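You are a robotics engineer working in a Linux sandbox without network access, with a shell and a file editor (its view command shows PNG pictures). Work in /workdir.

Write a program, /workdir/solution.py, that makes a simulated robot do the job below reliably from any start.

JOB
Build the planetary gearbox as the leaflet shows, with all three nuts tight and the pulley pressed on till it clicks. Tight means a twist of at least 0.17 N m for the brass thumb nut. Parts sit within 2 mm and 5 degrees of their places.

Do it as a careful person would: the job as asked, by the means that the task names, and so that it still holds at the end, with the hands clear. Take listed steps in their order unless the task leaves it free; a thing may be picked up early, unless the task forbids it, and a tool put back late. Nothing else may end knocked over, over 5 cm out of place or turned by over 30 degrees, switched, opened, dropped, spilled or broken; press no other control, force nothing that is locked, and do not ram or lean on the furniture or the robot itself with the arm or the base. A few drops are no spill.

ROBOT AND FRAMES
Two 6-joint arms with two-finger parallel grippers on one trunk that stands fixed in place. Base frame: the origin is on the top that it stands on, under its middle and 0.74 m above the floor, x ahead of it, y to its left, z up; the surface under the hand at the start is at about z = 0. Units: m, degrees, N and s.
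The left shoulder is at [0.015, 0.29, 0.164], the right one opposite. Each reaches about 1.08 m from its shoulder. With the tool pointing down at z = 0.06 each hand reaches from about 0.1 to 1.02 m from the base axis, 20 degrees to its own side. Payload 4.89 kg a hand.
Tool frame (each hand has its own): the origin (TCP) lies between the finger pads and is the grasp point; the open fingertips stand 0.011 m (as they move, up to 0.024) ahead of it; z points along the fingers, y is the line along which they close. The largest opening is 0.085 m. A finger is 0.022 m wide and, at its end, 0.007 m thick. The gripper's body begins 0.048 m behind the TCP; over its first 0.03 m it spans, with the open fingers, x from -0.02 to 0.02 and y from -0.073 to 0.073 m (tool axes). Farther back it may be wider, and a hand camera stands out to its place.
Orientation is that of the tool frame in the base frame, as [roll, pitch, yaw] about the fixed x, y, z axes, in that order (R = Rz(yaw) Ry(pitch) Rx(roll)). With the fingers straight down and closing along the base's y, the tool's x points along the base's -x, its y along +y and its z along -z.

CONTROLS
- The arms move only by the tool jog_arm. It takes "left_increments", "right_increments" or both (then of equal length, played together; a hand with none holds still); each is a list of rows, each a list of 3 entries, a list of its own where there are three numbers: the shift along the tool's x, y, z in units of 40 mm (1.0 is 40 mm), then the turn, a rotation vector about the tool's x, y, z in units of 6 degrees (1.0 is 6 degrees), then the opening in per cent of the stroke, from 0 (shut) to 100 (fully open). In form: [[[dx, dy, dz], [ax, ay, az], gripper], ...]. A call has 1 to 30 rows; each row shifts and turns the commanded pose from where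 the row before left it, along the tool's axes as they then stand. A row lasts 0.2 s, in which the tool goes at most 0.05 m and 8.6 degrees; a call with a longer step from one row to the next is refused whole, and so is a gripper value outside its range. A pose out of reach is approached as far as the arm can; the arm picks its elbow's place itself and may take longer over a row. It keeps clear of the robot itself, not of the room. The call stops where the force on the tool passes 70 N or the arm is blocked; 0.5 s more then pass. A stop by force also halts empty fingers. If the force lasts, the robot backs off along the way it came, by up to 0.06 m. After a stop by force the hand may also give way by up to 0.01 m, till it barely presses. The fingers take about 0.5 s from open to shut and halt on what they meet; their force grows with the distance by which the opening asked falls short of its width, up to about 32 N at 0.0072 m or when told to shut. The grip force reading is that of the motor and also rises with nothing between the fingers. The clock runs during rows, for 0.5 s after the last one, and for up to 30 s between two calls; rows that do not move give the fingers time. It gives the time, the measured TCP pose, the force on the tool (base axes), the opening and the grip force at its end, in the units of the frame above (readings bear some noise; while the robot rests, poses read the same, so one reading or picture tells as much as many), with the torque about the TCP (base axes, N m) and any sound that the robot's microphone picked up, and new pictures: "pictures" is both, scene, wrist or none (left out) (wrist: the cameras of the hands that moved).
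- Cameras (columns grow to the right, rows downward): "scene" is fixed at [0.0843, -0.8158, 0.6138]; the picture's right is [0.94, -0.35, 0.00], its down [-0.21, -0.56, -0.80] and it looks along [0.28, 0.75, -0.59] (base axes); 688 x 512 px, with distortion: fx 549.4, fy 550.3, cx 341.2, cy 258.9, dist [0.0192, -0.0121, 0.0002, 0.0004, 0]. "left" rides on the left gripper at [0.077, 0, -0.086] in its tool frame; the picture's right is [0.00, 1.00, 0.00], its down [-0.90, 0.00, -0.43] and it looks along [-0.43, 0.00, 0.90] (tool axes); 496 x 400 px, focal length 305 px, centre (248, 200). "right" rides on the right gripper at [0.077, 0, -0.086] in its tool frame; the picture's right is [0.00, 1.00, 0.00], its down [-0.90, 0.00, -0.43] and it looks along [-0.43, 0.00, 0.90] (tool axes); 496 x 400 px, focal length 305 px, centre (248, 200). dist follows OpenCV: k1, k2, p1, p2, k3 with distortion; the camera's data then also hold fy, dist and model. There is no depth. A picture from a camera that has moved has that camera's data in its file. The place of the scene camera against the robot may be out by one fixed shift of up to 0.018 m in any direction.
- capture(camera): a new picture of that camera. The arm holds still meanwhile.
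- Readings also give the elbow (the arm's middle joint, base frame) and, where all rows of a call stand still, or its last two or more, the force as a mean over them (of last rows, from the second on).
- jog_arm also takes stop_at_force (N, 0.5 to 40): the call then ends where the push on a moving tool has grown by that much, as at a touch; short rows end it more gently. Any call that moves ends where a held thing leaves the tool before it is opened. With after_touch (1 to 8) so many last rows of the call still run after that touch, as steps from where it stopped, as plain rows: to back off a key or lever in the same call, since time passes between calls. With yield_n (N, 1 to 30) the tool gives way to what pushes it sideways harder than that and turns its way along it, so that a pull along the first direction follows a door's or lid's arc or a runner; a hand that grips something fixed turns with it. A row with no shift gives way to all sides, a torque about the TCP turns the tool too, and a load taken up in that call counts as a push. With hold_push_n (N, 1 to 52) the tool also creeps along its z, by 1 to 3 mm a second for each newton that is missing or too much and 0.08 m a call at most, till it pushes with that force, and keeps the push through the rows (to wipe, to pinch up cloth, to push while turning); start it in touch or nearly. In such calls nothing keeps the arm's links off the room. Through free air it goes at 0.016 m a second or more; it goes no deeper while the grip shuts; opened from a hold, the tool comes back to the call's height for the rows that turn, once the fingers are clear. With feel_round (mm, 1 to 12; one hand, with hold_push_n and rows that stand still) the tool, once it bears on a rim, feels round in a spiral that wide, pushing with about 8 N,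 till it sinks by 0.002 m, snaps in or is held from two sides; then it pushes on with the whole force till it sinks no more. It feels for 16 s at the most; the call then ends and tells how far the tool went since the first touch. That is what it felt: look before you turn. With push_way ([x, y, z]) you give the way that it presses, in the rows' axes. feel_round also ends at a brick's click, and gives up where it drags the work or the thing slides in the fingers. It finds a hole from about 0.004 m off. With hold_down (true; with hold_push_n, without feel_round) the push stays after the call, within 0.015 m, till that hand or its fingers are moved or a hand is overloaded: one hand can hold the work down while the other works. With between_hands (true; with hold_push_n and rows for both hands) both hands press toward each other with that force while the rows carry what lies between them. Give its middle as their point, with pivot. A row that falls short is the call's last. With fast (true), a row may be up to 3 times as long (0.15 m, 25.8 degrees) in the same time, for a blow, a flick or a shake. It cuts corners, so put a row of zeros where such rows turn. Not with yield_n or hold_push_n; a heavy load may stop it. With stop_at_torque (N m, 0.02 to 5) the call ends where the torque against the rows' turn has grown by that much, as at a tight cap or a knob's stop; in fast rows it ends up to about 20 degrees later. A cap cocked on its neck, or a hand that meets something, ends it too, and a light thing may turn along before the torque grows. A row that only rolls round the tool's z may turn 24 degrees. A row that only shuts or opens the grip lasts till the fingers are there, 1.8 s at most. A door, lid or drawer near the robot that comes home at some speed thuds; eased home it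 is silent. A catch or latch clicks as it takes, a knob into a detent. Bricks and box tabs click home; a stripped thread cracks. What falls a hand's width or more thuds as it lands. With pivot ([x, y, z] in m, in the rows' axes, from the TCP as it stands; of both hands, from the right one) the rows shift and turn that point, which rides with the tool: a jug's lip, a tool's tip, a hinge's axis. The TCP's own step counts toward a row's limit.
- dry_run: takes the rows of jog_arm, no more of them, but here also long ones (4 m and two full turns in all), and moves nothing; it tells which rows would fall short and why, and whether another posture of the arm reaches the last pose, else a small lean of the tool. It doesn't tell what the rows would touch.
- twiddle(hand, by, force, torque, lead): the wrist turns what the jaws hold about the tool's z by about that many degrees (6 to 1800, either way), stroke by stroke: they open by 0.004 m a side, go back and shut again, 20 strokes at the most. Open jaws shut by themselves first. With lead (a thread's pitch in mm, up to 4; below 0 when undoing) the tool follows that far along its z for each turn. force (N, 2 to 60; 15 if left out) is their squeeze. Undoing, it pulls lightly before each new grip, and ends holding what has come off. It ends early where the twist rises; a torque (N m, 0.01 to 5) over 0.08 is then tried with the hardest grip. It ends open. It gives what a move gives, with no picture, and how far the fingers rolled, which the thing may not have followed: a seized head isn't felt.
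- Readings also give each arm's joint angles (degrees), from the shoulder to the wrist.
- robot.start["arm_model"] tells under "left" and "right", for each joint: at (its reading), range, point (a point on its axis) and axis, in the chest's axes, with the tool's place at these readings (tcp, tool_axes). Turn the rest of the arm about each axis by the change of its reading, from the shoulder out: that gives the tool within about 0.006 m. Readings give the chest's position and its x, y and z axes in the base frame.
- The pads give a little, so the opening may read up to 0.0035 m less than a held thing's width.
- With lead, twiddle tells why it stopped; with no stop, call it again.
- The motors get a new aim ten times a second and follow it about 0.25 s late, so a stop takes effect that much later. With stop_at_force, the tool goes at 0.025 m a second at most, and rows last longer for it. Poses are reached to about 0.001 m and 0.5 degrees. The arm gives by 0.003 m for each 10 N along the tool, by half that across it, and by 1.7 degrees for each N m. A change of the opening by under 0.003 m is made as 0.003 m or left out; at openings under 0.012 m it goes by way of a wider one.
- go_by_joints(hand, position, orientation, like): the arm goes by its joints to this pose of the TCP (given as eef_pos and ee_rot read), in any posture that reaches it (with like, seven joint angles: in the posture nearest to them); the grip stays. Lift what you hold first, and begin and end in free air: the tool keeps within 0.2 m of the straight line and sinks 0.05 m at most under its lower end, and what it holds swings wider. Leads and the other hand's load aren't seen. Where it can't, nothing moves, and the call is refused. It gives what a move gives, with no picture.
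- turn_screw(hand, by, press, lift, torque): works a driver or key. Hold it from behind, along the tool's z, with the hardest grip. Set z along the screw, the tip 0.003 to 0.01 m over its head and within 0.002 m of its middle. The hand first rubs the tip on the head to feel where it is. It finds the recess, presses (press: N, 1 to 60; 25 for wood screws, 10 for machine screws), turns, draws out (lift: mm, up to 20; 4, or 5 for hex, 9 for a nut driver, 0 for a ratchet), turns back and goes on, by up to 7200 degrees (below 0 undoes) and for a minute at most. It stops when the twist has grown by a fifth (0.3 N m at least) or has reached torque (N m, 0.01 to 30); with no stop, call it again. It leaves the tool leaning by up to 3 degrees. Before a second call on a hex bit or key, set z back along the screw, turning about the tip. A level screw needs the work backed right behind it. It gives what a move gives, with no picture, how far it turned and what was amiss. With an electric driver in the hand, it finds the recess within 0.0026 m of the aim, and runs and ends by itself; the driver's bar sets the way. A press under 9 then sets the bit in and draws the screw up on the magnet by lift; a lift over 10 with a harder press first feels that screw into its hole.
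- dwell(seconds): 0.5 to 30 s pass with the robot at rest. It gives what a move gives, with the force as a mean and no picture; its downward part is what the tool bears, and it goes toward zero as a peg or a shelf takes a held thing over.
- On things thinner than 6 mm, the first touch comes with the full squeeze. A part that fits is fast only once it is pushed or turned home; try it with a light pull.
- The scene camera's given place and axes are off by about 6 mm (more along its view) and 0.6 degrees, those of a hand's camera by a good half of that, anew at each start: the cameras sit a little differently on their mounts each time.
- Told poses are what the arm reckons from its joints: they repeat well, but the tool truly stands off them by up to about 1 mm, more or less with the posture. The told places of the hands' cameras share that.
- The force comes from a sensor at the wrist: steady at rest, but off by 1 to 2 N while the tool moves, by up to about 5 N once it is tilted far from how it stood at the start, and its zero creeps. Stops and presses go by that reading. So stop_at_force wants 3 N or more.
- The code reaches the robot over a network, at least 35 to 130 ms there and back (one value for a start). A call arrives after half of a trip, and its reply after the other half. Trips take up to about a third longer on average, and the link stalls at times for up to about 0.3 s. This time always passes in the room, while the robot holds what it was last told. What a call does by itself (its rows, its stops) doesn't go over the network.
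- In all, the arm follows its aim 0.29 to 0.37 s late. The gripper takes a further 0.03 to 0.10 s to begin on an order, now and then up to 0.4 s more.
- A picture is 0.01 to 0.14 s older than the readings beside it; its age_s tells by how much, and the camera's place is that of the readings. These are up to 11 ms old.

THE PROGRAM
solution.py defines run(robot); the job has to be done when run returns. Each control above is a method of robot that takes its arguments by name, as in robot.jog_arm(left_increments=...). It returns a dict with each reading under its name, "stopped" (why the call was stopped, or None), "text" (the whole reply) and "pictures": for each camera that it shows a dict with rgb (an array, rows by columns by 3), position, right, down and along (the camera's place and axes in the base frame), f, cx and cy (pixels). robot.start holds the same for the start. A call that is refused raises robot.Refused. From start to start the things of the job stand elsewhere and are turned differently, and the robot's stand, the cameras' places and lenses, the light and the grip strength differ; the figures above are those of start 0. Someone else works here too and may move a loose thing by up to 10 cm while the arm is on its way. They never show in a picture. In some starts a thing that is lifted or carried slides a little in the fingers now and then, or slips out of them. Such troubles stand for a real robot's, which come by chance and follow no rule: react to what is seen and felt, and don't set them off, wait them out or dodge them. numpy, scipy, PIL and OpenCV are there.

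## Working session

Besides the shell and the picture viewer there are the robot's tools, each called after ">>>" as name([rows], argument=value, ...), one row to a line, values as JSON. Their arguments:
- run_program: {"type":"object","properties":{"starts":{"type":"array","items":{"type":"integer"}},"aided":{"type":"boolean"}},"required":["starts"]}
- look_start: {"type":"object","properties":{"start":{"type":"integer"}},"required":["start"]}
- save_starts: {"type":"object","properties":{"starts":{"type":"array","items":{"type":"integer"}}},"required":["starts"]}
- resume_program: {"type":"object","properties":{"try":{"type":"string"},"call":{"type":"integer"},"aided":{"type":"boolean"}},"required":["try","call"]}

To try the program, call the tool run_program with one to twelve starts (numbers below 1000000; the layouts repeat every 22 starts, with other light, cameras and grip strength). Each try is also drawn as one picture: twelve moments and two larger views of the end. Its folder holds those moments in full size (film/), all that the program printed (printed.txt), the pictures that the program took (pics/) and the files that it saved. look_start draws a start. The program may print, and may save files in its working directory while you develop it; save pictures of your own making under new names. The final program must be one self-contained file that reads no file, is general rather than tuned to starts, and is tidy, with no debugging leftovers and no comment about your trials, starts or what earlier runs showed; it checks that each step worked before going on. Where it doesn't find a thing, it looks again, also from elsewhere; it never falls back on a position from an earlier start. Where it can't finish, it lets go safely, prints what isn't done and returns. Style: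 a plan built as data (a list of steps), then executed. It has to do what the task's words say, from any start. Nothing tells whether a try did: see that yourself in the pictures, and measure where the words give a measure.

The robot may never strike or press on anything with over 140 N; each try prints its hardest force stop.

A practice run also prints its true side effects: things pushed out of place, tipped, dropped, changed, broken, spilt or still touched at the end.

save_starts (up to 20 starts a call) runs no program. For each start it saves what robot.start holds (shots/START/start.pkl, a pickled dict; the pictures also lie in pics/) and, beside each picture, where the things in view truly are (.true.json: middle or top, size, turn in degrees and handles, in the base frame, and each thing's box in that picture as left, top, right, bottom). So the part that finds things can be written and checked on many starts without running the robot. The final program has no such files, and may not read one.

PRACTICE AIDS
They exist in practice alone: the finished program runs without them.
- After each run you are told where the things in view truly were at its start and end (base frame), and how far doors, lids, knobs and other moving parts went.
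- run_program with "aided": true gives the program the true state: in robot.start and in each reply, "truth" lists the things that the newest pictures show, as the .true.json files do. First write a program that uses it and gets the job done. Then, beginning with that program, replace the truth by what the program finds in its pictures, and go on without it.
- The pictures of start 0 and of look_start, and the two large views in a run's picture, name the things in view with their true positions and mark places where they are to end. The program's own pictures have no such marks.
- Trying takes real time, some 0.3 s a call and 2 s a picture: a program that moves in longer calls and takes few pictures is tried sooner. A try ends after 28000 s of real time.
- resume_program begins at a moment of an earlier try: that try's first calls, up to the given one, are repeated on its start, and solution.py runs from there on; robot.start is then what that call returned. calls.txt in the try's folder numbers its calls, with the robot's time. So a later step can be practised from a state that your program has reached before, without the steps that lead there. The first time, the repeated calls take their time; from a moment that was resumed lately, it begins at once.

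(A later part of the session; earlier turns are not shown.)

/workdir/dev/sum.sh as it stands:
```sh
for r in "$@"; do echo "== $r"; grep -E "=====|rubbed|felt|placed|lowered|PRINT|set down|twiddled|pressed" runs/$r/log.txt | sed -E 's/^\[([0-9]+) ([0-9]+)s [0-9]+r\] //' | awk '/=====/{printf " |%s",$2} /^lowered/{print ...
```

```bash
cd /workdir; cat src/p6_build.py
```

```text
# ---------------------------------------------------------------- the plan

@dataclass(frozen=True)
class Step:
    """One thing to do with one part. Heights are above the housing's foot: seat is that of the part's foot when it
    is home, entry that at which it can first meet the gearbox. The fingertips hold the part tip above its foot.
    The remedies are tried in turn where it catches on its way in."""
    action: str
    kind: str
    tip: float = 0.0
    seat: float = 0.0
    entry: float = 0.0
    place: tuple = (0.0, 0.0)
    rides_on: str = "housing"
    remedies: tuple = ("rub", "hard rub", "feel")
    optional: bool = False

    def __str__(self):
        return f"{self.action} the {self.kind}"


PLAN = [
    Step("explore", "table"),
    Step("stand", "housing"),
    Step("clear", "housing's surroundings", optional=True),
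    Step("seat", "large bearing", tip=6.8, seat=8, entry=14, remedies=("rub", "feel", "hard rub")),
    Step("seat", "carrier", tip=30.5, seat=1, entry=20),
    *[Step("seat", "pin", tip=14, seat=24, entry=30, place=hole, rides_on="carrier") for hole in PIN_HOLES],
    Step("seat", "ring gear", tip=3, seat=30, entry=69),
    *[Step("seat", "planet gear", tip=14.5, seat=30, entry=54, place=pin, rides_on="carrier") for pin in PIN_HOLES],
    Step("seat", "sun gear", tip=27, seat=30, entry=43),
    Step("seat", "cover", tip=19.5, seat=44, entry=89),
    *[Step("screw", "thumb nut", tip=5.5, seat=62, entry=69, place=stud) for stud in STUDS],
    Step("seat", "small bearing", tip=6, seat=66, entry=89),
    Step("seat", "pulley", tip=2, seat=78, entry=89),
    Step("press", "pulley"),
]
ATTEMPTS = 12
HOME_WITHIN = 1.5
RUBS = {"rub": (0.7, 6), "hard rub": (1.4, 10), "last push": (0.5, 12)}
NUT_TORQUES = (0.24,) * 4 + (0.21,) * 2 + (0.19,) * 4
PRESS_FORCES = (20, 32, 45)
RECORD_TWISTS, FURTHER_TWISTS = (-65, 65), (0, 140)


@dataclass
class Record:
    """Views of the gearbox as it was after the last step, the arm that took them, and the housing's pose then."""
    arm: Arm
    views: list
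    pose: np.ndarray


class Gearbox(Table):
    """Carries out the steps of the plan."""

    def __init__(self, robot):
        super().__init__(robot)
        self.record, self.disturbed = None, False

    def part(self, kind):
        return next(thing for thing in self.built if thing.kind == kind)

    def all_of(self, *kinds):
        return [thing for thing in self.built if thing.kind in kinds]

    def top(self):
        return max(thing.skin[:, 2].max() for thing in self.built)

    def shift(self, things, moved):
        """Moves things of the gearbox as a fit has moved the first of them."""
        motion = moved.pose @ inv(things[0].pose)
        for thing in things:
            thing.pose = motion @ thing.pose

    def measure(self, view):
        """Brings the gearbox's place, and the turn of its carrier, up to date; tells whether it was found."""
        held = [self.load.at(view.tool @ self.load.pose)] if self.load else []
        top = self.all_of(*FLANGED)[-1]
        others = held + [thing for thing in self.built if thing is not top]
        moved, = fit([search(top, view, spread((5, 5), step=1), (-2, 0, 2), others)], [view], others=others)
        score = edge_score(moved, view, others)
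        LOG("gearbox by", top.kind, fmt(inv(top.pose) @ moved.pose), round(score, 2))  #D
        if score < 0.4:
            return False
        self.shift([top] + others[len(held):], moved)
        if self.all_of("carrier") and not self.all_of("cover"):
            self.measure_rotor(view, held)
        return True

    def measure_rotor(self, view, held):
        """Brings the turn of the carrier, and that of each planet gear on it, up to date."""
        rotor, marks = self.all_of("carrier", "pin", "planet gear"), self.all_of("carrier", "pin")
        others = held + [thing for thing in self.built if thing not in rotor]

        def turned(angle):
            motion = rotor[0].pose @ frame(yaw=angle) @ inv(rotor[0].pose)
            return [thing.at(motion @ thing.pose) for thing in marks]

        best = max(range(-30, 31, 2), key=lambda a: sum(edge_score(t, view, others) for t in turned(a)) - abs(a) / 300)
        self.shift(rotor, fit(turned(best), [view], (0.5, 0.5, 0, 0, 0, 3), others + self.all_of("planet gear"))[0])
        LOG("carrier", fmt(inv(self.built[0].pose) @ rotor[0].pose))  #D
        for planet in self.all_of("planet gear"):
            around = held + [thing for thing in self.built if thing is not planet]
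            planet.pose = search(planet, view, spread((1, 1)), np.arange(-12, 12, 1.5), around).pose

    def seat_of(self, step):
        """The pose in which the part is home; gears are turned so that their teeth mesh."""
        housing = self.built[0].pose
        place = apply(self.part(step.rides_on).pose, [*step.place, 0])[:2]
        yaw = yaw_of(housing)
        if step.kind == "planet gear":
            bearing = heading(place - housing[:2, 3])
            yaw = bearing - (bearing - yaw_of(self.part("ring gear").pose) - 90) * RING_TEETH / PLANET_TEETH
        if step.kind == "sun gear":
            phases = []
            for planet in self.all_of("planet gear"):
                bearing = heading((planet.pose - housing)[:2, 3])
                facing = yaw_of(planet.pose) - bearing - 180
                phases.append(SUN_TEETH * bearing + 180 - facing * PLANET_TEETH)
            LOG("sun phases", wrap(np.array(phases)).round())  #D
            yaw = heading(unit(np.array(phases)).sum(0)) / SUN_TEETH
        return frame(*place, step.seat, yaw)

    def fitting_pose(self, step):
        """Of the turns at which the part is the same, the seat that leaves the hand most room."""
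        arm, seat, points, rated = self.arm, self.seat_of(step), self.obstacles(), []
        for turn in np.arange(0, 360, self.load.shape.period or 10):
            turned = seat @ frame(yaw=turn)
            tool = turned @ inv(self.load.pose)
            if arm.suits(tool):
                apart, twist = arm.clearance(tool, self.width + 7, points)[0], arm.polar(tool)[3]
                rated.append((min(apart, 6) - abs(twist) / 100 - abs(twist - arm.polar(arm.tool)[3]) / 50, turned))
        if not rated:
            raise Trouble(f"the {step.kind} cannot be fitted the way it is held")
        return max(rated, key=lambda r: r[0])[1]

    def fitters(self, step):
        """The arms that can work at the step's seat."""
        return [arm for arm in self.arms if arm.ease(self.seat_of(step)[:3, 3]) > 5]

    def line_up(self, step):
        """Takes a look from beside the gearbox and brings the part over its seat. Gives the tool's pose for the
        part at home, or None if the part has to be taken anew."""
        arm, radius, top = self.arm, self.load.shape.radius, self.top() + 16
        tool = at_height(self.fitting_pose(step), top) @ inv(self.load.pose)
        over = tool_down(*self.built[0].middle[:2], tool[2, 3], yaw_of(tool))
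        bearings = (0,) if radius > 30 else range(-75, 76, 25)
        stations = filter(arm.suits, (over @ frame(*-min(60 + radius, 82) * unit(bearing)) for bearing in bearings))
        view = self.look_from(min(stations, key=lambda station: norm((station - arm.tool)[:2, 3]), default=over))
        held, firm = in_fingers(self.load.at(view.tool @ self.load.pose), view)
        self.load = held.at(inv(view.tool) @ held.pose)
        if not firm:
            return None
        if not self.measure(view):
            self.find_gearbox()
            self.travel(at_height(self.fitting_pose(step), top) @ inv(self.load.pose))
        home = self.fitting_pose(step) @ inv(self.load.pose)
        above = raised(home, step.entry - step.seat + 5)
        with self.watching_load():
            arm.move(*arm.sweep(arm.tool, at_height(home, arm.tool[2, 3]), 26), raised(above, 6), above, step=27)
            arm.settle(above)
        return home

    def find_gearbox(self):
        """Looks for the gearbox from higher up, after it was not where it had been."""
        top = self.all_of(*FLANGED)[-1]
        view = self.look_from(self.arm.overlook(top.middle))
        found = relocate(top, view, 110)
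        if found.score > 0.35:
            self.shift([top] + [thing for thing in self.built if thing is not top], found)
        if not self.measure(view):
            raise Trouble("the gearbox is not to be seen")

    def lower(self, home):
        """Lowers the part till it bears; gives how far the tool then stands above home."""
        arm = self.arm
        with self.watching_load():
            arm.jog(at_height(arm.tool, home[2, 3] - 2.5), step=1.6, rest=2, stop_at_force=5)
        LOG("lowered", fmt(inv(home) @ arm.tool), arm.read("wrist_force"))  #D
        return arm.tool[2, 3] - home[2, 3]

    def rub(self, radius, push):
        """Leads the part round a small circle under a light push, and rocks it about its axis."""
        arm, period = self.arm, self.load.shape.period
        axis, rock = arm.tool @ self.load.pose, min(180 / period, period / 3) if period else 0
        circle = [nudged(axis, [*radius * unit(a), 0], rock * unit(a)[1] * Z) for a in range(0, 450, 45)]
        with self.watching_load():
            arm.jog(*[pose @ inv(self.load.pose) for pose in (*circle, axis)], rest=2, hold_push_n=push)
        LOG("rubbed", radius, fmt(inv(axis) @ arm.tool @ self.load.pose), arm.read("wrist_force"))  #D

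    def work_in(self, step, home):
        """Lowers the part to its home, and feels for the way in where it catches; tells whether it got there."""
        fruitless, left = 0, self.lower(home)
        while left > HOME_WITHIN and fruitless < len(step.remedies):
            if step.remedies[fruitless] in RUBS:
                self.rub(*RUBS[step.remedies[fruitless]])
            else:
                self.arm.jog(rest=3, hold_push_n=10, feel_round=3)
                LOG("felt", fmt(inv(home) @ self.arm.tool), said(self.arm))  #D
            before, left = left, self.lower(home)
            fruitless = 0 if before - left > HOME_WITHIN else fruitless + 1
        return left <= HOME_WITHIN

    def push_home(self, step, home):
        """Works the part in, with a last firm push if it stops just short."""
        if not self.work_in(step, home):
            return False
        if self.arm.tool[2, 3] - home[2, 3] > HOME_WITHIN / 2:
            self.rub(*RUBS["last push"])
            self.lower(home)
        return True

    def run_down(self, step, home):
        """Runs the nut down its stud and tightens it; if it binds on the way, takes it off again."""
        arm = self.arm
        if not self.work_in(step, raised(home, step.entry - step.seat - 1.2)):
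            return False
        for torque in NUT_TORQUES:
            stopped = self.twiddle(1800, lead=1.0, torque=torque)["stopped"]
            LOG("twiddled", fmt(inv(home) @ arm.tool), said(arm), arm.read("wrist_torque"))  #D
            offset = (arm.tool - home)[:3, 3]
            if stopped and offset[2] > 3:
                break
            if stopped and "torque asked for" in stopped:
                return True
            arm.move(nudged(arm.tool, -offset + max(offset[2], 0) * Z))
        for _ in range(4):
            self.twiddle(-1800, lead=-1.0)
            LOG("undone", fmt(inv(home) @ arm.tool), said(arm))  #D
            if arm.gap < self.width + 2:
                break
        arm.grip(0)
        return False

    def twiddle(self, degrees, **options):
        with self.watching_load():
            reply = self.arm.call("twiddle", hand=self.arm.side, by=degrees, force=15, **options)
        self.arm.opening = self.arm.gap
        return reply

    def look_at_gearbox(self, twist):
        """A view of the gearbox from above, with the wrist so turned."""
        view = self.look_from(self.arm.overlook(self.built[0].middle, self.top() + 72) @ frame(yaw=twist) @ frame(-25))
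        self.measure(view)
        return view

    def put_on_record(self):
        """Takes and keeps two views of the gearbox, by which to find what falls on it later."""
        twists = sorted(RECORD_TWISTS, key=lambda twist: abs(twist + self.arm.polar(self.arm.tool)[3]))
        views = [self.look_at_gearbox(twist) for twist in twists]
        return Record(self.arm, views, self.built[0].pose)

    def confirm(self, placed):
        """Looks whether the part sits in its seat; if so, it stays a part of the gearbox."""
        others = list(self.built)
        self.built.append(placed)
        record = self.put_on_record()
        for view in itertools.chain(record.views, map(self.look_at_gearbox, FURTHER_TWISTS)):
            seen, = fit([placed], [view], (1, 1, 0.2, 0.5, 0.5, 5 * bool(placed.shape.period)), others)
            LOG("placed", fmt(inv(placed.pose) @ seen.pose), round(edge_score(seen, view, others), 2), truth_of(self.arm, placed))  #D
            if edge_score(seen, view, others) > 0.42 and norm((seen.middle - placed.middle)[:2]) < 2.2:
                self.record, self.disturbed = record, False
                return True
        self.built.pop()
        return False

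    def stray(self, step):
        """The step's part, if an earlier attempt has left it on or against the gearbox, else None."""
        self.use(self.record.arm)
        views = [self.look_from(view.tool) for view in self.record.views]
        self.measure(views[-1])
        motion = self.record.pose @ inv(self.built[0].pose)
        changed = [changes(step.kind, view, before, motion) for view, before in zip(views, self.record.views)]
        views += [self.look_at_gearbox(twist) for twist in FURTHER_TWISTS]
        DUMP(self, step.kind, views, motion)  #D
        part = find_stray(step.kind, views, changed, self.built)
        LOG("  truly", part and truth_of(self.arm, part))  #D
        self.loose = [t for t in self.loose if not (self.built[0].covers(t.middle) or part and part.excludes(t))]
        if part:
            part = ends_up(part)[0]
            if self.has_entered(part, step):
                foot = part.middle[2] - part.shape.height / 2
                part.pose = frame(*self.seat_of(step)[:2, 3], max(foot, step.seat), yaw_of(part.pose))
            self.loose.append(part)
        return part

    def has_entered(self, part, step):
        """Whether the part stands in line with its seat, and no higher than where it first meets the gearbox."""
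        aside, foot = norm(part.middle[:2] - self.seat_of(step)[:2, 3]), part.middle[2] - part.shape.height / 2
        return lean_of(part.pose) < min(10, 150 / part.shape.size) and aside < 2 and foot < step.entry + 1.5

    def fit_part(self, step, insert):
        """Takes the step's part, inserts it and checks that it is home."""
        fitters, stray = self.fitters(step), self.stray(step) if self.disturbed else None
        self.disturbed = True
        if not (self.seize(stray, self.choose_hold(stray, step.tip, fitters, self.arms), fitters) if stray
                else self.take(self.candidate(step.kind), step.tip, fitters)):
            self.disturbed = False
            return False
        for _ in range(2):
            held = self.load.at(self.arm.tool @ self.load.pose)
            entered = self.has_entered(held, step)
            home = raised(self.arm.tool, step.seat - held.pose[2, 3]) if entered else self.line_up(step)
            if home is None:
                break
            placed = self.load.at(home @ self.load.pose)
            if insert(step, home):
                self.let_go(max(self.width + 7, self.arm.opening), placed.shape.height - step.tip + 10)
                return self.confirm(placed)
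            with self.watching_load():
                self.arm.move(at_height(self.arm.tool, home[2, 3] + step.entry - step.seat + 10), step=4)
        return False

    # ---- the actions of the plan: each makes one attempt, and tells whether the step is done

    def explore(self, step):
        self.look_around()
        return True

    def stand(self, step):
        """Has the housing stand where a hand can reach all of its seats."""
        def margin(places):
            return np.minimum(np.max([arm.ease(places) for arm in self.arms], axis=0) - 60, places[..., 0] - 160)

        housing = self.candidate(step.kind)
        if margin(housing.middle) < 0:
            self.tow(housing, SPOTS[margin(SPOTS) > 15])
            return False
        self.loose.remove(housing)
        self.built.append(housing)
        self.use(max(self.arms, key=lambda arm: min(arm.ease(housing.middle), 60) + (arm is self.arm)))
        self.record = self.put_on_record()
        return True

    def clear(self, step):
        """Moves away the parts that the growing gearbox would hem in before their turn comes."""
        def has_room(part, tip, points):
            points = np.vstack([points, self.obstacles(part)])
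            return any(arm.room(hold.tool, hold.width + 7, points) > 3
                       for hold in fitting_holds(part, tip) for arm in self.arms)

        to_come = NO_POINTS
        for later in (later for later in PLAN if later.seat):
            for part in self.lying(later.kind):
                if not has_room(part, later.tip, to_come) and has_room(part, later.tip, NO_POINTS):
                    self.kept_free = lifted(disc(STUD_CIRCLE + 30, self.built[0].middle[:2]), 0)
                    self.take(part, later.tip, [])
                    return False
            seated = Thing(later.kind, self.built[0].pose @ frame(*later.place, later.seat))
            to_come = np.vstack([to_come, seated.skin])
        return True

    def seat(self, step):
        return self.fit_part(step, self.push_home)

    def screw(self, step):
        return self.fit_part(step, self.run_down)

    def press(self, step):
        """Presses the part on with the shut fingertips, harder each time, till it has clicked."""
        arm, part = self.arm, self.part(step.kind)
        touch = tool_down(*part.middle[:2], part.skin[:, 2].max() + finger_reach(0), yaw_of(arm.tool))
        arm.grip(0)
        arm.move(at_height(touch, arm.tool[2, 3]), raised(touch, 8))
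        arm.jog(raised(touch, -4), step=1.6, rest=2, stop_at_force=5)
        LOG("touched", fmt(inv(touch) @ arm.tool), arm.read("wrist_force"), arm.clicked)  #D
        for force in PRESS_FORCES:
            arm.jog(rest=10, hold_push_n=force)
            LOG("pressed", force, fmt(inv(touch) @ arm.tool), arm.read("wrist_force"), arm.clicked)  #D
            if arm.clicked:
                break
        arm.jog(raised(touch, 60), step=20)
        return arm.clicked

    def put_aside(self):
        """Sets down what the hand holds."""
        if self.load:
            self.set_down([self.arm])

    def carry_out(self, step):
        """Makes attempts at a step till it is done."""
        attempt = getattr(self, step.action)
        for _ in range(ATTEMPTS):
            try:
                self.put_aside()
                if attempt(step):
                    return
            except (Trouble, self.arm.robot.Refused) as error:
                print(f"While trying to {step}: {error}.")
        if not step.optional:
            raise Impasse(f"no attempt to {step} worked")

    def withdraw(self):
        """Sets down what is held, right below if need be, and takes the hand away."""
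        for action in (self.put_aside, lambda: self.load and self.lay_down(10), self.park):
            try:
                action()
            except (Trouble, self.arm.robot.Refused) as error:
                print(f"While withdrawing: {error}.")


def run(robot):
    gearbox, remaining = Gearbox(robot), list(PLAN)
    gearbox, remaining = HOOK(gearbox, remaining)  #D
    try:
        while remaining:
            SAVE(gearbox, remaining)  #D
            gearbox.carry_out(remaining[0])
            remaining.pop(0)
        print("The gearbox is built.")
    except Impasse as error:
        print(f"Stopped: {error}. Not done: {', '.join(map(str, remaining))}.")
    finally:
        gearbox.withdraw()
```

```bash
cd /workdir; cat src/p5_table.py
```

```text
# ---------------------------------------------------------------- the work on the table

CRUISE = 125.0
LOOSE_KINDS = ("housing", *NECKS, "shaft rest")
SPOTS = spread((160, 360), step=20) + [310, 0, 0]
FLANGED = ("housing", "ring gear", "cover")

# Rounds of (x, distance to the side, height, yaw, pitch) from which each hand looks the table over.
SURVEYS = (((470, 230, 300, 180, 0), (310, 230, 300, 180, 0), (170, 170, 300, 180, 0), (180, 150, 270, 180, -25)),
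           ((520, 400, 300, 150, 0), (330, 400, 240, 100, 0), (440, 110, 290, 180, 0), (300, 110, 230, 200, 0),
            (170, 130, 230, 130, -15)))

# Where to look for a missing part, in this order: all over the table, or under one of the wide parts.
HIDING_PLACES = ("table", "carrier", "table", "cover", "ring gear", "table")


def merit(thing):
    return (thing.score + 0.1 * (lean_of(thing.pose) < 5)) * (1 + 0.4 * thing.detail)


class Table:
    """What lies where, and the two arms that look at it and move it."""

    def __init__(self, robot):
        readings = dict(robot.start)
        self.arms = [Arm(robot, side, readings) for side in ("left", "right")]
        self.arm = self.arms[1]
        self.fixed = [Thing("stand", np.eye(4))]
        self.loose, self.built = [], []
        self.load, self.width, self.landing = None, 0.0, None
        self.wall = self.kept_free = NO_POINTS
        self.surveys = itertools.cycle(SURVEYS[::-1])

    # ---- moving about

    def obstacles(self, without=None):
        things = self.fixed + self.loose + self.built
        bounds = [self.wall, self.kept_free] if self.load else [self.wall]
        return np.vstack(bounds + [thing.skin for thing in things if thing is not without])

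    def lifted_clear(self, pose, points, margin):
        """The pose raised till the hand and its load keep the margin from everything."""
        gap = self.arm.gap if self.load else STROKE
        while min(self.arm.clearance(pose, gap, points, self.load)) < margin and pose[2, 3] < 420:
            pose = raised(pose, 8)
        return pose

    def route(self, goal):
        """Poses to the goal over whatever is in the way; a load is carried low and slowly."""
        arm, points = self.arm, self.obstacles()
        step, margin, slope = (20, 15, 1.2) if self.load else (40, 24, 0.7)
        way = [arm.tool] + arm.sweep(arm.tool, goal, step)
        if self.load:
            way[1:-1] = [at_height(pose, min(way[0][2, 3], goal[2, 3])) for pose in way[1:-1]]
        else:
            way = [at_height(pose, max(pose[2, 3], CRUISE)) for pose in way]
        heights = np.array([self.lifted_clear(pose, points, margin)[2, 3] for pose in way])
        run = np.cumsum([0, *(norm((a - b)[:2, 3]) for a, b in zip(way, way[1:]))])
        heights = (heights - slope * abs(run - run[:, None])).max(1)
        return [at_height(pose, z) for pose, z in zip(way, heights)] + [goal]

    def travel(self, goal, look=False):
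        go = self.arm.look if look else self.arm.move
        with self.watching_load():
            return go(*self.route(goal), step=32 if self.load else 49)

    def look_from(self, pose):
        if not self.load:
            self.arm.opening = STROKE
        return self.travel(self.lifted_clear(pose, self.obstacles(), 15), look=True)

    def park(self):
        spot = tool_down(450, self.arm.sign * 600, 300, 180 + self.arm.sign * 40)
        if norm((self.arm.tool - spot)[:3, 3]) > 20:
            self.travel(spot)

    def use(self, arm):
        if arm is not self.arm:
            self.park()
            self.arm = arm

    # ---- looking

    def take_in(self, view, kinds=LOOSE_KINDS):
        """Brings the list of loose things up to date with a view; gives those found in it."""
        self.loose = [thing for thing in self.loose if not is_gone(thing, view)]
        cut_off = [thing for thing in self.loose if 0 < view.share_shown(thing) < 0.9]
        found = detect(view, kinds, self.fixed + self.built + cut_off)
        for new in found:
            rivals = [old for old in self.loose if old.excludes(new)]
            if all(merit(new) > merit(old) for old in rivals):
                self.loose = [old for old in self.loose if old not in rivals] + [new]
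        LOG("found", [(t.kind, fmt(t.pose), round(t.score, 2)) for t in found])  #D
        return found

    def survey_views(self, stations):
        views = []
        for arm in sorted(self.arms, key=lambda a: a is not self.arm):
            self.use(arm)
            views += [(arm, self.look_from(tool_down(x, arm.sign * y, z, arm.sign * yaw, pitch)))
                      for x, y, z, yaw, pitch in stations]
        return views

    def take_in_all(self, views, kinds=LOOSE_KINDS):
        """Takes in a survey; what it shows overrules what was known before."""
        self.loose = [replace(t, score=t.score / 2, detail=0) if t.kind in kinds else t for t in self.loose]
        for view in views:
            self.take_in(view, kinds)
        self.loose = [thing for thing in self.loose if not any(is_gone(thing, view) for view in views)]

    def survey(self, kinds=LOOSE_KINDS):
        """Looks the table over again, from other stations than the last time."""
        self.take_in_all([view for _, view in self.survey_views(next(self.surveys))], kinds)

    def look_around(self):
        """The first look: finds the leaflet and the parts, and the true places of the two hand cameras."""
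        for arm in self.arms:
            arm.move(at_height(arm.tool, max(300, arm.tool[2, 3])))
        self.use(self.arms[0])
        taken = self.survey_views(SURVEYS[0])
        self.fixed[1:] = find_leaflet([view for _, view in taken])
        self.take_in_all([view for _, view in taken], FLANGED)
        for arm in self.arms[::-1]:
            self.use(arm)
            self.calibrate()
        taken = [View(view.picture, view.tool, arm.mount, view.gap) for arm, view in taken]
        self.fixed[1:] = find_leaflet(taken)
        self.wall = spread((700, 250), (Y, Z), 30) + [self.fixed[-1].skin[:, 0].max() + 10, 0, 250]
        self.loose = []
        self.take_in_all(taken)

    def views_round(self, part):
        """Poses from which the camera sees the part from all sides; near the arm's base they lean away from it."""
        arm = self.arm
        out = part.middle[:2] - arm.base
        for lean in (0, 12, 24, 36):
            top = nudged(frame(*part.middle), turn=lean * np.r_[unit(heading(out) + 90), 0])
            poses = [top @ tool_down(0, 0, z, arm.plane(out) + 180 + turn) @ frame(back)
                     for turn, back, z in ((-100, 0, 85), (-30, -20, 170), (30, -45, 75), (100, 0, 85))]
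            if all(map(arm.suits, poses)):
                return poses
        return []

    def calibrate(self):
        """Finds the camera's place on the hand, by looking at one large part from all sides."""
        arm = self.arm
        for _ in range(4):
            parts = [t for t in self.loose if t.kind in FLANGED and t.score > 0.45 and self.views_round(t)]
            if parts:
                part = max(parts, key=lambda thing: (thing.kind == "housing", thing.score))
                mount = find_mount(part, [self.look_from(pose) for pose in self.views_round(part)])
                if mount is not None:
                    arm.mount = mount
                    return
                self.loose.remove(part)
            self.survey(FLANGED)
            self.use(arm)
        raise Trouble(f"the {arm.side} hand's camera could not be calibrated")

    def lying(self, kind):
        return [thing for thing in self.loose if thing.kind == kind]

    def candidate(self, kind):
        """The likeliest loose part of this kind; it is searched for if none is known."""
        for place in HIDING_PLACES:
            if self.lying(kind):
                break
            if place == "table":
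                self.survey()
            elif self.lying(place):
                self.look_under(self.candidate(place))
        if not self.lying(kind):
            raise Impasse(f"no {kind} is to be seen")
        return max(self.lying(kind), key=lambda thing: min(thing.score, 0.45) + 0.15 * (lean_of(thing.pose) < 5)
                   + 0.05 * (self.arm.sign * thing.middle[1] > 0))

    def look_under(self, part):
        """Lifts the part well clear of its place, sets it down elsewhere and looks at where it stood."""
        self.kept_free = np.vstack([lifted(disc(r, part.middle[:2]), 20) for r in (10, part.shape.radius)])
        self.take(part, 0, [])
        self.look_near(part.middle)

    def inspect(self, hold):
        """Measures the part from close by, from the side from which it is to be taken."""
        part, arm = hold.part, self.arm
        station = nudged(hold.tool, part.middle - hold.tool[:3, 3]) @ frame(-25, 0, -85 - part.shape.radius / 2)
        view = self.look_from(station)
        self.loose = [t for t in self.loose if t.kind != part.kind or norm(t.middle - part.middle) > 5]
        found = [thing for thing in self.take_in(view) if thing.kind == part.kind]
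        found += [thing for thing in [refined(part, view)] if thing.score > 0.55]
        near = [thing for thing in found if norm(thing.middle - part.middle) < 30]
        if not near:
            self.look_near(part.middle)
            raise Trouble(f"the {part.kind} is not where it was")
        nearest = max(near, key=score_of)
        self.loose = [thing for thing in self.loose if norm(thing.middle - nearest.middle) > 8] + [nearest]
        return nearest

    def look_near(self, point):
        """Takes in the surroundings of a point from higher up."""
        self.take_in(self.look_from(self.arm.overlook(point)))

    # ---- taking and setting down

    def best_hold(self, part, *choices):
        """The best hold of the first of the choices, as (holds, arms), that has one; its arm is then in use."""
        points = self.obstacles(part)
        for holds, arms in choices:
            rated = []
            for hold, arm in itertools.product(holds if arms else (), arms):
                for spare in (14, 7):
                    apart = arm.room(hold.tool, hold.width + spare, points)
                    if apart > 1.2:
                        cost = (hold.cost - min(apart, 10) - spare / 4 + abs(arm.polar(hold.tool)[3]) / 40
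                                + 3 * (arm is not self.arm) - arm.sign * part.middle[1] / 100)
                        rated.append(replace(hold, cost=cost, spare=spare, arm=arm))
                        break
            for hold in sorted(rated, key=lambda h: h.cost)[:50]:
                self.use(hold.arm)
                if hold.arm.reaches(hold.tool):
                    return hold
        raise Trouble(f"the {part.kind} cannot be gripped where it lies")

    def choose_hold(self, part, tip, fitters, arms):
        """The best way for one of the arms to take the part: so that a fitter can fit it, else as a relay."""
        return self.best_hold(part, (fitting_holds(part, tip), [arm for arm in arms if arm in fitters]),
                              (relay_holds(part, self.obstacles(part)), arms))

    def pick(self, part, hold):
        arm = self.arm
        back = finger_reach(hold.width) - apply(inv(hold.tool), part.skin)[:, 2].min() + 10
        arm.opening = hold.width + hold.spare
        arm.move(*self.route(hold.tool @ frame(z=-back - 15)), hold.tool @ frame(z=-back), step=40)
        blocked = arm.jog(hold.tool, step=4.5, stop_at_force=5)["stopped"]
        if not blocked:
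            arm.grip(0)
        LOG("grip", round(arm.gap, 1), arm.read("grasp_force"), "err", fmt(inv(hold.tool) @ arm.tool), blocked)  #D
        self.loose.remove(part)
        if blocked or not -3.5 < arm.gap - hold.width < 2:
            self.let_go(hold.width + hold.spare, back + 10)
            self.look_near(part.middle)
            raise Trouble(f"the fingers did not get hold of the {part.kind}")
        arm.clicked = False
        held = inv(arm.tool) @ hold.part.pose
        self.load, self.width = hold.part.at(nudged(held, (inv(hold.tool) @ hold.part.pose - held)[1, 3] * Y)), arm.gap
        self.landing = on_table(part.shape, np.eye(4)) if hold.landing is None else hold.landing

    @contextmanager
    def watching_load(self):
        """If the part has left the fingers in the enclosed moves, looks where it has fallen and raises Trouble."""
        try:
            yield
        finally:
            if self.load and self.arm.gap < self.width - 3.5:
                lost = self.load.at(self.arm.tool @ self.load.pose)
                LOG("SLIP", lost.kind, fmt(lost.pose), "gearbox", self.built and (lost.middle - self.built[0].middle).round(), said(self.arm))  #D
                self.let_go(self.width + 7, 60)
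                self.look_near(lost.middle)
                LOG("  lies", truth_of(self.arm, lost))  #D
                raise Trouble(f"the {lost.kind} slipped out of the fingers")

    def let_go(self, opening, retreat):
        self.arm.grip(opening)
        self.load = None
        self.arm.move(self.arm.tool @ frame(z=-retreat), step=20)

    def lay_down(self, height):
        """Lowers the load till it bears or the tool is down at this height, and lets go of it."""
        arm, load = self.arm, self.load
        with self.watching_load():
            arm.jog(at_height(arm.tool, height), step=1.8, stop_at_force=3 + WEIGHTS.get(load.kind, 0))
        self.let_go(self.width + 12, finger_reach(self.width) - load.skin[:, 2].min() + 10)

    def set_down(self, fitters):
        """Sets the load down on a free spot from which one of the fitters can take it."""
        arm, load, points = self.arm, self.load, self.obstacles()
        away = norm((SPOTS - (arm.tool @ load.pose)[:3, 3])[:, :2], axis=1)
        room = cKDTree(points[:, :2]).query(SPOTS[:, :2])[0] - load.shape.radius
        ease = np.minimum(np.max([a.ease(SPOTS) for a in fitters], axis=0), arm.own_side(SPOTS))
        costs = away - 8 * np.minimum(room, 40) + 1e3 * (room < 12) + 1e3 * (ease < 20) + 300 * (away < 35)
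        next_holds, rated = righting_holds(load.at(self.landing)), []
        for k, yaw in itertools.product(np.argsort(costs)[:24], range(0, 360, 30)):
            spot = frame(*SPOTS[k], yaw)
            tool = spot @ self.landing @ inv(load.pose)
            apart = arm.room(tool, self.width + 12, points)
            if apart > 6:
                stuck = all(a.room(spot @ h.tool, h.width + 14, points) < 6 for a in self.arms for h in next_holds)
                twist = abs(arm.polar(tool)[3] - arm.polar(arm.tool)[3])
                rated.append((costs[k] + twist - 5 * apart + 500 * stuck, spot @ self.landing, tool))
        for _, pose, tool in sorted(rated, key=lambda r: r[0])[:20]:
            if arm.reaches(tool):
                self.travel(raised(tool, 16))
                self.lay_down(tool[2, 3] - 4)
                LOG("set down", load.kind, fmt(pose))  #D
                self.loose.append(Thing(load.kind, pose, score=1.0))
                self.kept_free = NO_POINTS
                return
        raise Trouble(f"there is no free spot for the {load.kind}")

    def take(self, part, tip, fitters):
        """Has a close look at a part and takes it; tells whether it is now held so that it can be fitted."""
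        part = self.inspect(self.choose_hold(part, tip, fitters, self.arms))
        return self.seize(part, self.choose_hold(part, tip, fitters, [self.arm]), fitters)

    def seize(self, part, hold, fitters):
        """Picks the part up, and sets it down again if the hold is a relay; tells whether it is still held."""
        LOG("hold", self.arm.side, fmt(hold.tool), hold.width, hold.spare, "relay" if hold.landing is not None else "direct", "part", fmt(part.pose))  #D
        self.pick(part, hold)
        if hold.landing is not None:
            self.set_down(fitters or self.arms)
        return hold.landing is None

    def lane_for(self, part, goals):
        """Points along the straight way by which the part can slide to one of the goals with the fewest other
        parts in its way, and those parts."""
        here, rated = part.middle[:2], []
        keep_off = {thing: np.minimum(norm(thing.skin[:, :2] - here, axis=1) - 1, part.shape.radius + 12)
                    for thing in self.fixed + self.loose if thing is not part}
        for goal in goals:
            lane = np.linspace(part.pose[:3, 3], goal, 20)
            tree = cKDTree(lane[:, :2])
            met = [thing for thing, least in keep_off.items() if (tree.query(thing.skin[:, :2])[0] < least).any()]
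            if all(thing.kind in NECKS for thing in met):
                rated.append((norm(goal[:2] - here) + 150 * len(met), lane, met))
        if not rated:
            raise Trouble(f"there is no way to a free spot for the {part.kind}")
        return min(rated, key=lambda r: r[0])[1:]

    def tow(self, housing, goals):
        """Draws the housing, which is too heavy to carry, to one of the goals, or takes one part out of its way."""
        lane, met = self.lane_for(housing, goals)
        LOG("lane", lane[[0, -1]].round().tolist(), [(t.kind, t.middle.round().tolist()) for t in met])  #D
        if met:
            self.kept_free = np.vstack([lifted(disc(housing.shape.radius + 5, point[:2]), 0) for point in lane])
            self.take(met[0], 0, [])
            return
        way = (lane[-1] - lane[0]) / norm(lane[-1] - lane[0])
        housing = self.inspect(self.best_hold(housing, (towing_holds(housing, way), self.arms)))
        self.pick(housing, self.best_hold(housing, (towing_holds(housing, way), [self.arm])))
        arm, pads = self.arm, [0, 0, finger_reach(self.width) - 8]
        self.load, self.kept_free = None, NO_POINTS
        arm.jog(nudged(arm.tool, (lane[-1] + STUD_CIRCLE * way - apply(arm.tool, pads)) * [1, 1, 0]), step=8)
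        housing = housing.at(frame(*(apply(arm.tool, pads) - STUD_CIRCLE * way)[:2], 0, yaw_of(housing.pose)))
        self.loose.append(housing)
        self.let_go(self.width + 14, 60)
        self.loose[-1] = relocate(housing, self.look_from(arm.overlook(housing.middle)), 40)
        LOG("towed", fmt(housing.pose), fmt(self.loose[-1].pose), self.loose[-1].score)  #D
```

```bash
cd /workdir; sh dev/sum.sh 030_start698 030_start699 030_start685 030_start689 030_start692 | cut -c1-2200
```

```text
== 030_start698
 |0 |1 |2 |3 relay L-0.2 P0.84 |4 [While trying to seat the carrier: the carrier slipped out of] L-0.4 P0.73 |5 relay L0.9 P0.63 |6 L1.0 P0.69 |7 L0.8 P0.65 |8 [While trying to seat the ring gear: the ring gear slipped ou] L-0.3 P0.72 |9 [While trying to seat the planet gear: the planet gear slippe] L-0.1 P0.61 |10 relay relay L0.1 P0.63 |11 L0.0 P0.67 |12 L-0.2 P0.55 |13 L0.8 P0.73 |14 relay [While trying to screw the thumb nut: the thumb nut slipped o] L-0.2 T-4.5 T-1.1 T0.2 P0.75 |15 L-0.3 T-2.7 T0.3 T0.3 P0.78 |16 relay [While trying to screw the thumb nut: the thumb nut slipped o] relay L-0.3 T-3.0 T-0.9 T0.1 P0.77 |17 [While trying to seat the small bearing: the small bearing sl] L0.1 P0.78 |18 [While trying to seat the pulley: the pulley slipped out of t] L1.4 P0.77 |19 F20 F32 F45 F20 F32 F45 F20 F32 F45 F20 F32 F45 F20 F32 F45 F20 F32 F45 F20 F32 F45 F20 F32 F45 F20 F32 F45 F20 F32 F45 F20 F32 F45 F20 F32 F45 [Stopped: no attempt to press the pulley worked. Not done: pr]
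== 030_start699
 |0 |1 |2 |3 [While trying to seat the large bearing: the large bearing sl] L-0.2 P0.91 |4 relay [While trying to seat the carrier: the fingers did not get ho] [While trying to seat the carrier: the carrier is not where i] [While trying to seat the carrier: the carrier is not where i] [While trying to seat the carrier: the carrier is not where i] [While trying to seat the carrier: the carrier is not where i] [While trying to seat the carrier: the carrier is not where i] [While trying to seat the carrier: the carrier is not where i] [While trying to seat the carrier: the carrier is not where i] [While trying to seat the carrier: the carrier is not where i] [While trying to seat the carrier: the carrier is not where i] relay [Stopped: no attempt to seat the carrier worked. Not done: se]
== 030_start685
 |0 |1 |2 |3 relay [While trying to seat the large bearing: the large bearing sl] relay relay L-3.2 R L-2.2 FEEL L0.8 P0.89 |4 [While trying to seat the carrier: the fingers did not get ho] L0.1 P0.81 |5 L-4.7 R L1.2 P0.41 P0.79 |6 L1.2 P0.48 |7 L-4.2 R L1.4 P0.55 |8 L-0.2 P0.78 |9 relay L-0.2 P0.67 |10 L-12.0 R L0.3 P0.71 |11 [While trying to seat the planet gear: the planet gear slippe] [While trying to seat the planet gear: the planet gear is not] [While trying to seat the planet gear: the planet gear is not] [While trying to seat the planet gear: the planet gear is not] [While trying to seat the planet gear: the planet gear is not] [While trying to seat the planet gear: the planet gear is not] [While trying to seat the planet gear: the planet gear is not] [While trying to seat the planet gear: the planet gear is not] [While trying to seat the planet gear: the planet gear is not] [While trying to seat the planet gear: the planet gear is not] [While trying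 to seat the planet gear: the planet gear is not] [While trying to seat the planet gear: the planet gear is not] [Stopped: no attempt to seat the planet gear worked. Not done]
== 030_start689
 |0 |1 |2 |3 L-4.3 R L-4.0 FEEL L0.8 P0.93 |4 [While trying to seat the carrier: the carrier slipped out of] L-0.4 P0.78 |5 L1.0 P0.76 |6 relay L0.9 P0.77 |7 L0.6 P0.65 |8 L-29.0 R L-18.7 R L-1.8 R L0.3 P0.78 |9 [While trying to seat the planet gear: the planet gear slippe] [While trying to seat the planet gear: the planet gear slippe] L0.3 P0.68 |10 [While trying to seat the planet gear: the planet gear slippe] [While trying to seat the planet gear: the planet gear cannot] relay L-0.1 P0.66 |11 relay [While trying to seat the planet gear: the planet gear slippe] L-0.2 P0.66 |12 [While trying to seat the sun gear: the sun gear slipped out ] L-1.8 R L-1.7 R L-1.4 R L-1.0 P0.44 |13 [While trying to seat the cover: the cover slipped out of the] [While trying to seat the cover: the fingers did not get hold] [While trying to seat the cover: the fingers did not get hold] [While trying to seat the cover: the fingers did not get hold] [While trying to seat the cover: the fingers did not get hold] [While trying to seat the cover: the fingers did not get hold] [While trying to seat the cover: the fingers did not get hold] [While trying to seat the cover: the fingers did not get hold] [While trying to seat the cover: the fingers did not get hold] [While trying to seat the cover: the fingers did not get hold] [While trying to seat the cover: the fingers did not get hold] [While trying to seat the cover: the fingers did not get hold] [Stopped: no attempt to seat the cover worked. Not done: seat]
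== 030_start692
 |0 |1 |2 |3 [While trying to seat the large bearing: the large bearing sl] L-0.2 P0.87 |4 relay [While trying to seat the carrier: the carrier slipped out of] L-0.7 P0.73 |5 L0.9 P0.39 P0.62 |6 relay L-4.1 R L0.8 P0.8 |7 L0.8 P0.56 |8 [While trying to seat the ring gear: the ring gear slipped ou] [While trying to seat the ring gear: the fingers did not get ] [While trying to seat the ring gear: the ring gear slipped ou] L-0.3 P0.75 |9 relay [While trying to seat the planet gear: the planet gear slippe] L-0.2 P0.57 |10 L0.1 P0.66 |11 L-11.7 R L-0.1 P0.59 |12 [While trying to seat the sun gear: the sun gear slipped out ] relay L-0.1 P0.54 |13 L0.1 P0.66 |14 L-0.2 T-3.8 T-0.4 T-0.4 P0.78 |15 [While trying to screw the thumb nut: the thumb nut slipped o] relay [While trying to screw the thumb nut: the thumb nut slipped o] L-0.1 T-2.9 T-1.0 T-0.7 P0.8 |16 relay relay relay relay relay relay relay relay [While trying to screw the thumb nut: the fingers did not get] relay [While trying to screw the thumb nut: the thumb nut slipped o] relay [Stopped: no attempt to screw the thumb nut worked. Not done:]
```

```bash
cd /workdir; grep -n "===== 18" runs/030_start698/log.txt; awk '/===== 18/,0' runs/030_start698/log.txt | cut -c1-260 | head -40; echo ------; awk '/===== 4/,0' runs/030_start699/log.txt | cut -c1-330 | head -40
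```

```text
335:[435 1656s 274r] ===== 18 pulley
[435 1656s 274r] ===== 18 pulley
[437 1662s 274r] found [('pulley', '(365.20 -43.30 0.00 | r0.0 p0.0 y2.4)', np.float64(0.68))]
[438 1662s 275r] hold right (365.20 -43.30 25.50 | r0.0 p0.0 y-87.5) 34 14 direct part (365.20 -43.30 0.00 | r0.0 p0.0 y2.5)
[441 1668s 275r] grip 33.5 32.1 err (-0.56 -0.92 0.10 | r-0.1 p-0.1 y0.1) None
[442 1673s 275r] held (0.61 0.00 25.40 | r-0.1 p0.1 y-90.1) best (-0.08 0.06 25.40 | r-0.1 p0.1 y-90.1) other (-1.21 0.16 26.81 | r0.2 p-0.5 y-90.1) [0.59 0.62] 0.03
[442 1673s 275r] gearbox by cover (-0.29 0.35 0.00 | r0.0 p0.0 y-0.4) 0.61
[443 1675s 275r] DROPPED 0.35
[447 1680s 275r] SLIP pulley (397.30 34.99 93.90 | r-0.1 p0.0 y-3.6) gearbox [ 0.  1. 67.] ['head pan, tilt: [0.8, 65.4]']
[450 1686s 276r] found [('shaft rest', '(309.77 220.15 0.00 | r0.0 p0.0 y90.0)', np.float64(0.8)), ('pulley', '(305.94 49.90 -0.00 | r0.0 p0.0 y1.6)', np.float64(0.77))]
[450 1686s 276r]   lies ([0.306, 0.05, 0.008], [0.0, 0.016], 146.0, 180)
[450 1686s 276r] PRINT While trying to seat the pulley: the pulley slipped out of the fingers.
[452 1696s 276r] gearbox by cover (0.05 -0.16 0.00 | r0.0 p0.0 y0.5) 0.65
[453 1700s 276r] gearbox by cover (-0.28 0.17 0.00 | r0.0 p0.0 y0.3) 0.63
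[454 1705s 277r] gearbox by cover (0.31 -0.33 0.00 | r0.0 p0.0 y-0.9) 0.61
[454 1705s 277r] stray votes 0.48 [307.  50.   3.]
[454 1705s 298r] stray (306.32 49.76 -0.16 | r0.3 p-0.4 y28.1) [306.3  49.7   7.8] 0 0.62
[454 1705s 298r]   truly None
[456 1732s 299r] found [('pulley', '(306.25 49.65 0.00 | r0.0 p0.0 y1.6)', np.float64(0.74))]
[457 1732s 299r] hold right (306.26 49.65 25.50 | r0.0 p0.0 y168.1) 34 14 direct part (306.26 49.65 -0.00 | r0.0 p0.0 y3.1)
[460 1738s 299r] grip 33.5 31.7 err (0.30 0.19 -1.10 | r0.0 p0.1 y0.0) None
[461 1742s 300r] held (-0.35 0.00 26.60 | r-0.0 p0.1 y165.0) best (0.10 0.05 26.60 | r-0.0 p0.1 y165.0) other (-1.92 0.25 28.55 | r0.2 p1.9 y165.0) [0.59 0.62] 0.03
[461 1742s 300r] gearbox by cover (0.11 0.31 0.00 | r0.0 p0.0 y0.7) 0.62
[463 1748s 300r] lowered (0.02 0.20 1.40 | r0.1 p0.1 y0.2) [-0.2  2.3  1.8]
[466 1754s 300r] gearbox by cover (0.14 -0.01 0.00 | r0.0 p0.0 y-0.1) 0.63
[467 1759s 301r] gearbox by cover (-0.57 0.02 0.00 | r0.0 p0.0 y-0.2) 0.66
[467 1759s 301r] placed (-0.68 0.67 -0.05 | r0.1 p0.0 y0.0) 0.77 ([0.397, 0.035, 0.085], [0.076, 0.093], 150.0, 180)
[467 1759s 301r] ===== 19 pulley
[470 1765s 301r] touched (-0.40 0.42 2.04 | r0.2 p-0.2 y0.0) [0.6 1.6 0.7] False
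[471 1768s 301r] pressed 20 (-0.65 -0.16 2.14 | r0.2 p-0.2 y0.0) [-3.2 -1.6 19.7] False
[472 1770s 301r] pressed 32 (-0.58 -0.45 2.24 | r0.2 p-0.2 y-0.1) [-5.7 -2.1 33.8] False
[473 1773s 301r] pressed 45 (-0.79 -0.41 2.24 | r0.3 p0.0 y0.0) [-5.7 -6.5 44.9] False
[477 1780s 301r] touched (0.11 -0.68 2.04 | r0.0 p0.3 y0.0) [1.2 1.9 0.6] False
[478 1783s 301r] pressed 20 (0.04 -0.81 2.14 | r0.0 p0.3 y0.0) [-3.3 -2.4 21.5] False
[479 1785s 301r] pressed 32 (0.06 -0.90 2.24 | r0.0 p0.3 y-0.1) [-5.2 -4.2 31.5] False
[480 1788s 301r] pressed 45 (-0.01 -1.02 2.24 | r0.0 p0.3 y-0.1) [-7.4 -6.3 43.3] False
[484 1795s 301r] touched (0.06 -0.49 2.04 | r0.1 p-0.2 y-0.0) [0.1 0.8 1.1] False
[485 1797s 301r] pressed 20 (-0.01 -0.61 2.14 | r0.1 p-0.1 y-0.0) [-3.9 -2.6 20. ] False
[486 1800s 301r] pressed 32 (-0.08 -0.74 2.14 | r0.1 p-0.1 y-0.1) [-6.5 -4.8 31.8] False
[487 1803s 301r] pressed 45 (-0.16 -0.86 2.24 | r0.1 p-0.1 y-0.1) [-9.1 -7.4 45.3] False
[491 1810s 301r] touched (0.13 -0.37 2.04 | r0.1 p-0.2 y-0.0) [-1.2  0.9  4.7] False
------
[49 205s 65r] ===== 4 carrier
[51 210s 68r] found [('carrier', '(47.38 92.76 0.00 | r0.0 p0.0 y-0.7)', np.float64(0.71)), ('planet gear', '(162.52 132.25 0.00 | r0.0 p0.0 y-6.6)', np.float64(0.46)), ('pulley', '(421.29 -23.52 0.00 | r0.0 p0.0 y0.0)', np.float64(0.64)), ('small bearing', '(178.28 -236.84 0.00 | r0.0 p0.0 y-0.1)', np.float64(0.68)), ('thumb nu
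[52 210s 69r] hold left (47.38 92.76 55.20 | r0.0 p0.0 y104.3) 10 14 direct part (47.38 92.76 0.00 | r0.0 p0.0 y-0.7)
[55 221s 69r] grip 10.0 28.2 err (-0.23 0.27 -0.60 | r-0.1 p-0.1 y0.3) None
[56 228s 70r] held (0.33 0.00 55.80 | r0.1 p-0.1 y104.7) best (1.77 0.24 56.69 | r-0.1 p0.2 y104.5) other (0.22 -0.21 62.03 | r-0.1 p-0.2 y102.1) [0.35 0.66] 0.31
[61 239s 73r] set down carrier (290.00 -60.00 0.00 | r0.0 p0.0 y30.0)
[63 248s 73r] gearbox by housing (0.30 0.04 0.00 | r0.0 p0.0 y-0.1) 0.63
[64 252s 74r] gearbox by housing (-0.08 0.12 0.00 | r0.0 p0.0 y0.2) 0.64
[65 257s 74r] gearbox by housing (0.16 0.02 0.00 | r0.0 p0.0 y-0.1) 0.68
[65 257s 74r] stray votes 0.29 [287. -39.  48.]
[65 257s 120r] stray (290.37 -59.95 -0.15 | r0.1 p-0.3 y-90.0) [290.3 -59.8  20.9] 0 0.65
[65 257s 120r]   truly None
[67 293s 124r] found [('carrier', '(290.28 -59.67 0.00 | r0.0 p0.0 y30.1)', np.float64(0.72)), ('ring gear', '(385.97 -123.42 0.00 | r0.0 p0.0 y68.1)', np.float64(0.67)), ('pulley', '(421.01 -23.33 0.00 | r0.0 p0.0 y-0.3)', np.float64(0.79)), ('thumb nut', '(366.28 56.16 0.00 | r0.0 p0.0 y0.1)', np.float64(0.76)), ('sun gear', '
[68 293s 124r] hold left (290.27 -59.67 55.20 | r0.0 p-0.0 y135.1) 10 14 direct part (290.27 -59.67 -0.00 | r0.0 p0.0 y30.1)
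[71 302s 124r] grip 0.0 21.4 err (0.24 0.56 -0.10 | r-0.2 p0.0 y-0.0) None
[74 307s 126r] found [('ring gear', '(386.03 -123.34 0.00 | r0.0 p0.0 y68.1)', np.float64(0.7)), ('carrier', '(286.26 -158.72 36.70 | r37.0 p-1.8 y77.1)', np.float64(0.62)), ('pulley', '(420.93 -23.19 0.00 | r0.0 p0.0 y0.7)', np.float64(0.74)), ('small bearing', '(178.11 -236.52 0.00 | r0.0 p0.0 y1.5)', np.float64(0.75)), ('thum
[74 307s 126r] PRINT While trying to seat the carrier: the fingers did not get hold of the carrier.
[76 319s 127r] gearbox by housing (-0.33 -0.08 0.00 | r0.0 p0.0 y-0.1) 0.64
[77 322s 127r] gearbox by housing (0.27 0.03 0.00 | r0.0 p0.0 y0.2) 0.64
[78 328s 127r] gearbox by housing (-0.17 -0.03 0.00 | r0.0 p0.0 y-0.3) 0.68
[78 328s 127r] stray votes 0.0 [235.  18.  99.]
[78 328s 127r]   truly None
[80 336s 130r] found [('cover', '(478.11 -283.88 0.00 | r0.0 p0.0 y16.7)', np.float64(0.74)), ('pulley', '(420.70 -22.63 0.00 | r0.0 p0.0 y0.2)', np.float64(0.67))]
[81 341s 133r] found [('cover', '(478.49 -284.34 0.00 | r0.0 p0.0 y16.7)', np.float64(0.79)), ('ring gear', '(386.08 -123.08 0.00 | r0.0 p0.0 y68.1)', np.float64(0.71)), ('carrier', '(286.40 -158.69 36.70 | r37.0 p-1.8 y77.0)', np.float64(0.64)), ('pulley', '(421.04 -22.97 0.00 | r0.0 p0.0 y0.4)', np.float64(0.73)), ('small bear
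[81 341s 133r] PRINT While trying to seat the carrier: the carrier is not where it was.
[83 352s 133r] gearbox by housing (0.24 -0.14 -0.00 | r0.0 p0.0 y0.3) 0.63
[84 356s 133r] gearbox by housing (-0.05 0.24 0.00 | r0.0 p0.0 y0.0) 0.66
[85 362s 133r] gearbox by housing (-0.12 -0.13 0.00 | r0.0 p0.0 y-0.2) 0.68
[85 362s 133r] stray votes 0.0 [226.  81.  18.]
[85 362s 133r]   truly None
[87 369s 136r] found [('cover', '(478.12 -284.64 0.00 | r0.0 p0.0 y16.7)', np.float64(0.76)), ('pulley', '(420.81 -23.17 0.00 | r0.0 p0.0 y-1.0)', np.float64(0.66))]
[88 375s 139r] found [('cover', '(479.21 -284.49 0.00 | r0.0 p0.0 y17.0)', np.float64(0.79)), ('ring gear', '(386.48 -123.08 0.00 | r0.0 p0.0 y68.1)', np.float64(0.72)), ('carrier', '(286.92 -158.73 36.70 | r37.0 p-1.8 y77.2)', np.float64(0.65)), ('pulley', '(421.53 -23.00 0.00 | r0.0 p0.0 y-1.4)', np.float64(0.76)), ('small bea
[88 375s 139r] PRINT While trying to seat the carrier: the carrier is not where it was.
[90 386s 139r] gearbox by housing (0.07 -0.18 0.00 | r0.0 p0.0 y0.2) 0.64
[91 390s 139r] gearbox by housing (-0.01 0.18 0.00 | r0.0 p0.0 y0.0) 0.65
[92 395s 140r] gearbox by housing (-0.13 -0.10 0.00 | r0.0 p0.0 y-0.3) 0.68
[92 395s 140r] stray votes 0.0 [253.  84.   3.]
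[92 395s 140r]   truly None
[94 403s 143r] found [('cover', '(478.02 -283.76 0.00 | r0.0 p0.0 y16.7)', np.float64(0.75)), ('pulley', '(420.41 -22.67 0.00 | r0.0 p0.0 y-0.5)', np.float64(0.67))]
[95 409s 148r] found [('cover', '(478.83 -284.52 0.00 | r0.0 p0.0 y16.9)', np.float64(0.77)), ('ring gear', '(386.05 -123.22 0.00 | r0.0 p0.0 y68.2)', np.float64(0.72)), ('carrier', '(286.47 -158.90 36.70 | r37.0 p-1.8 y77.1)', np.float64(0.63)), ('pulley', '(420.96 -23.04 0.00 | r0.0 p0.0 y-1.2)', np.float64(0.74)), ('small bea
```

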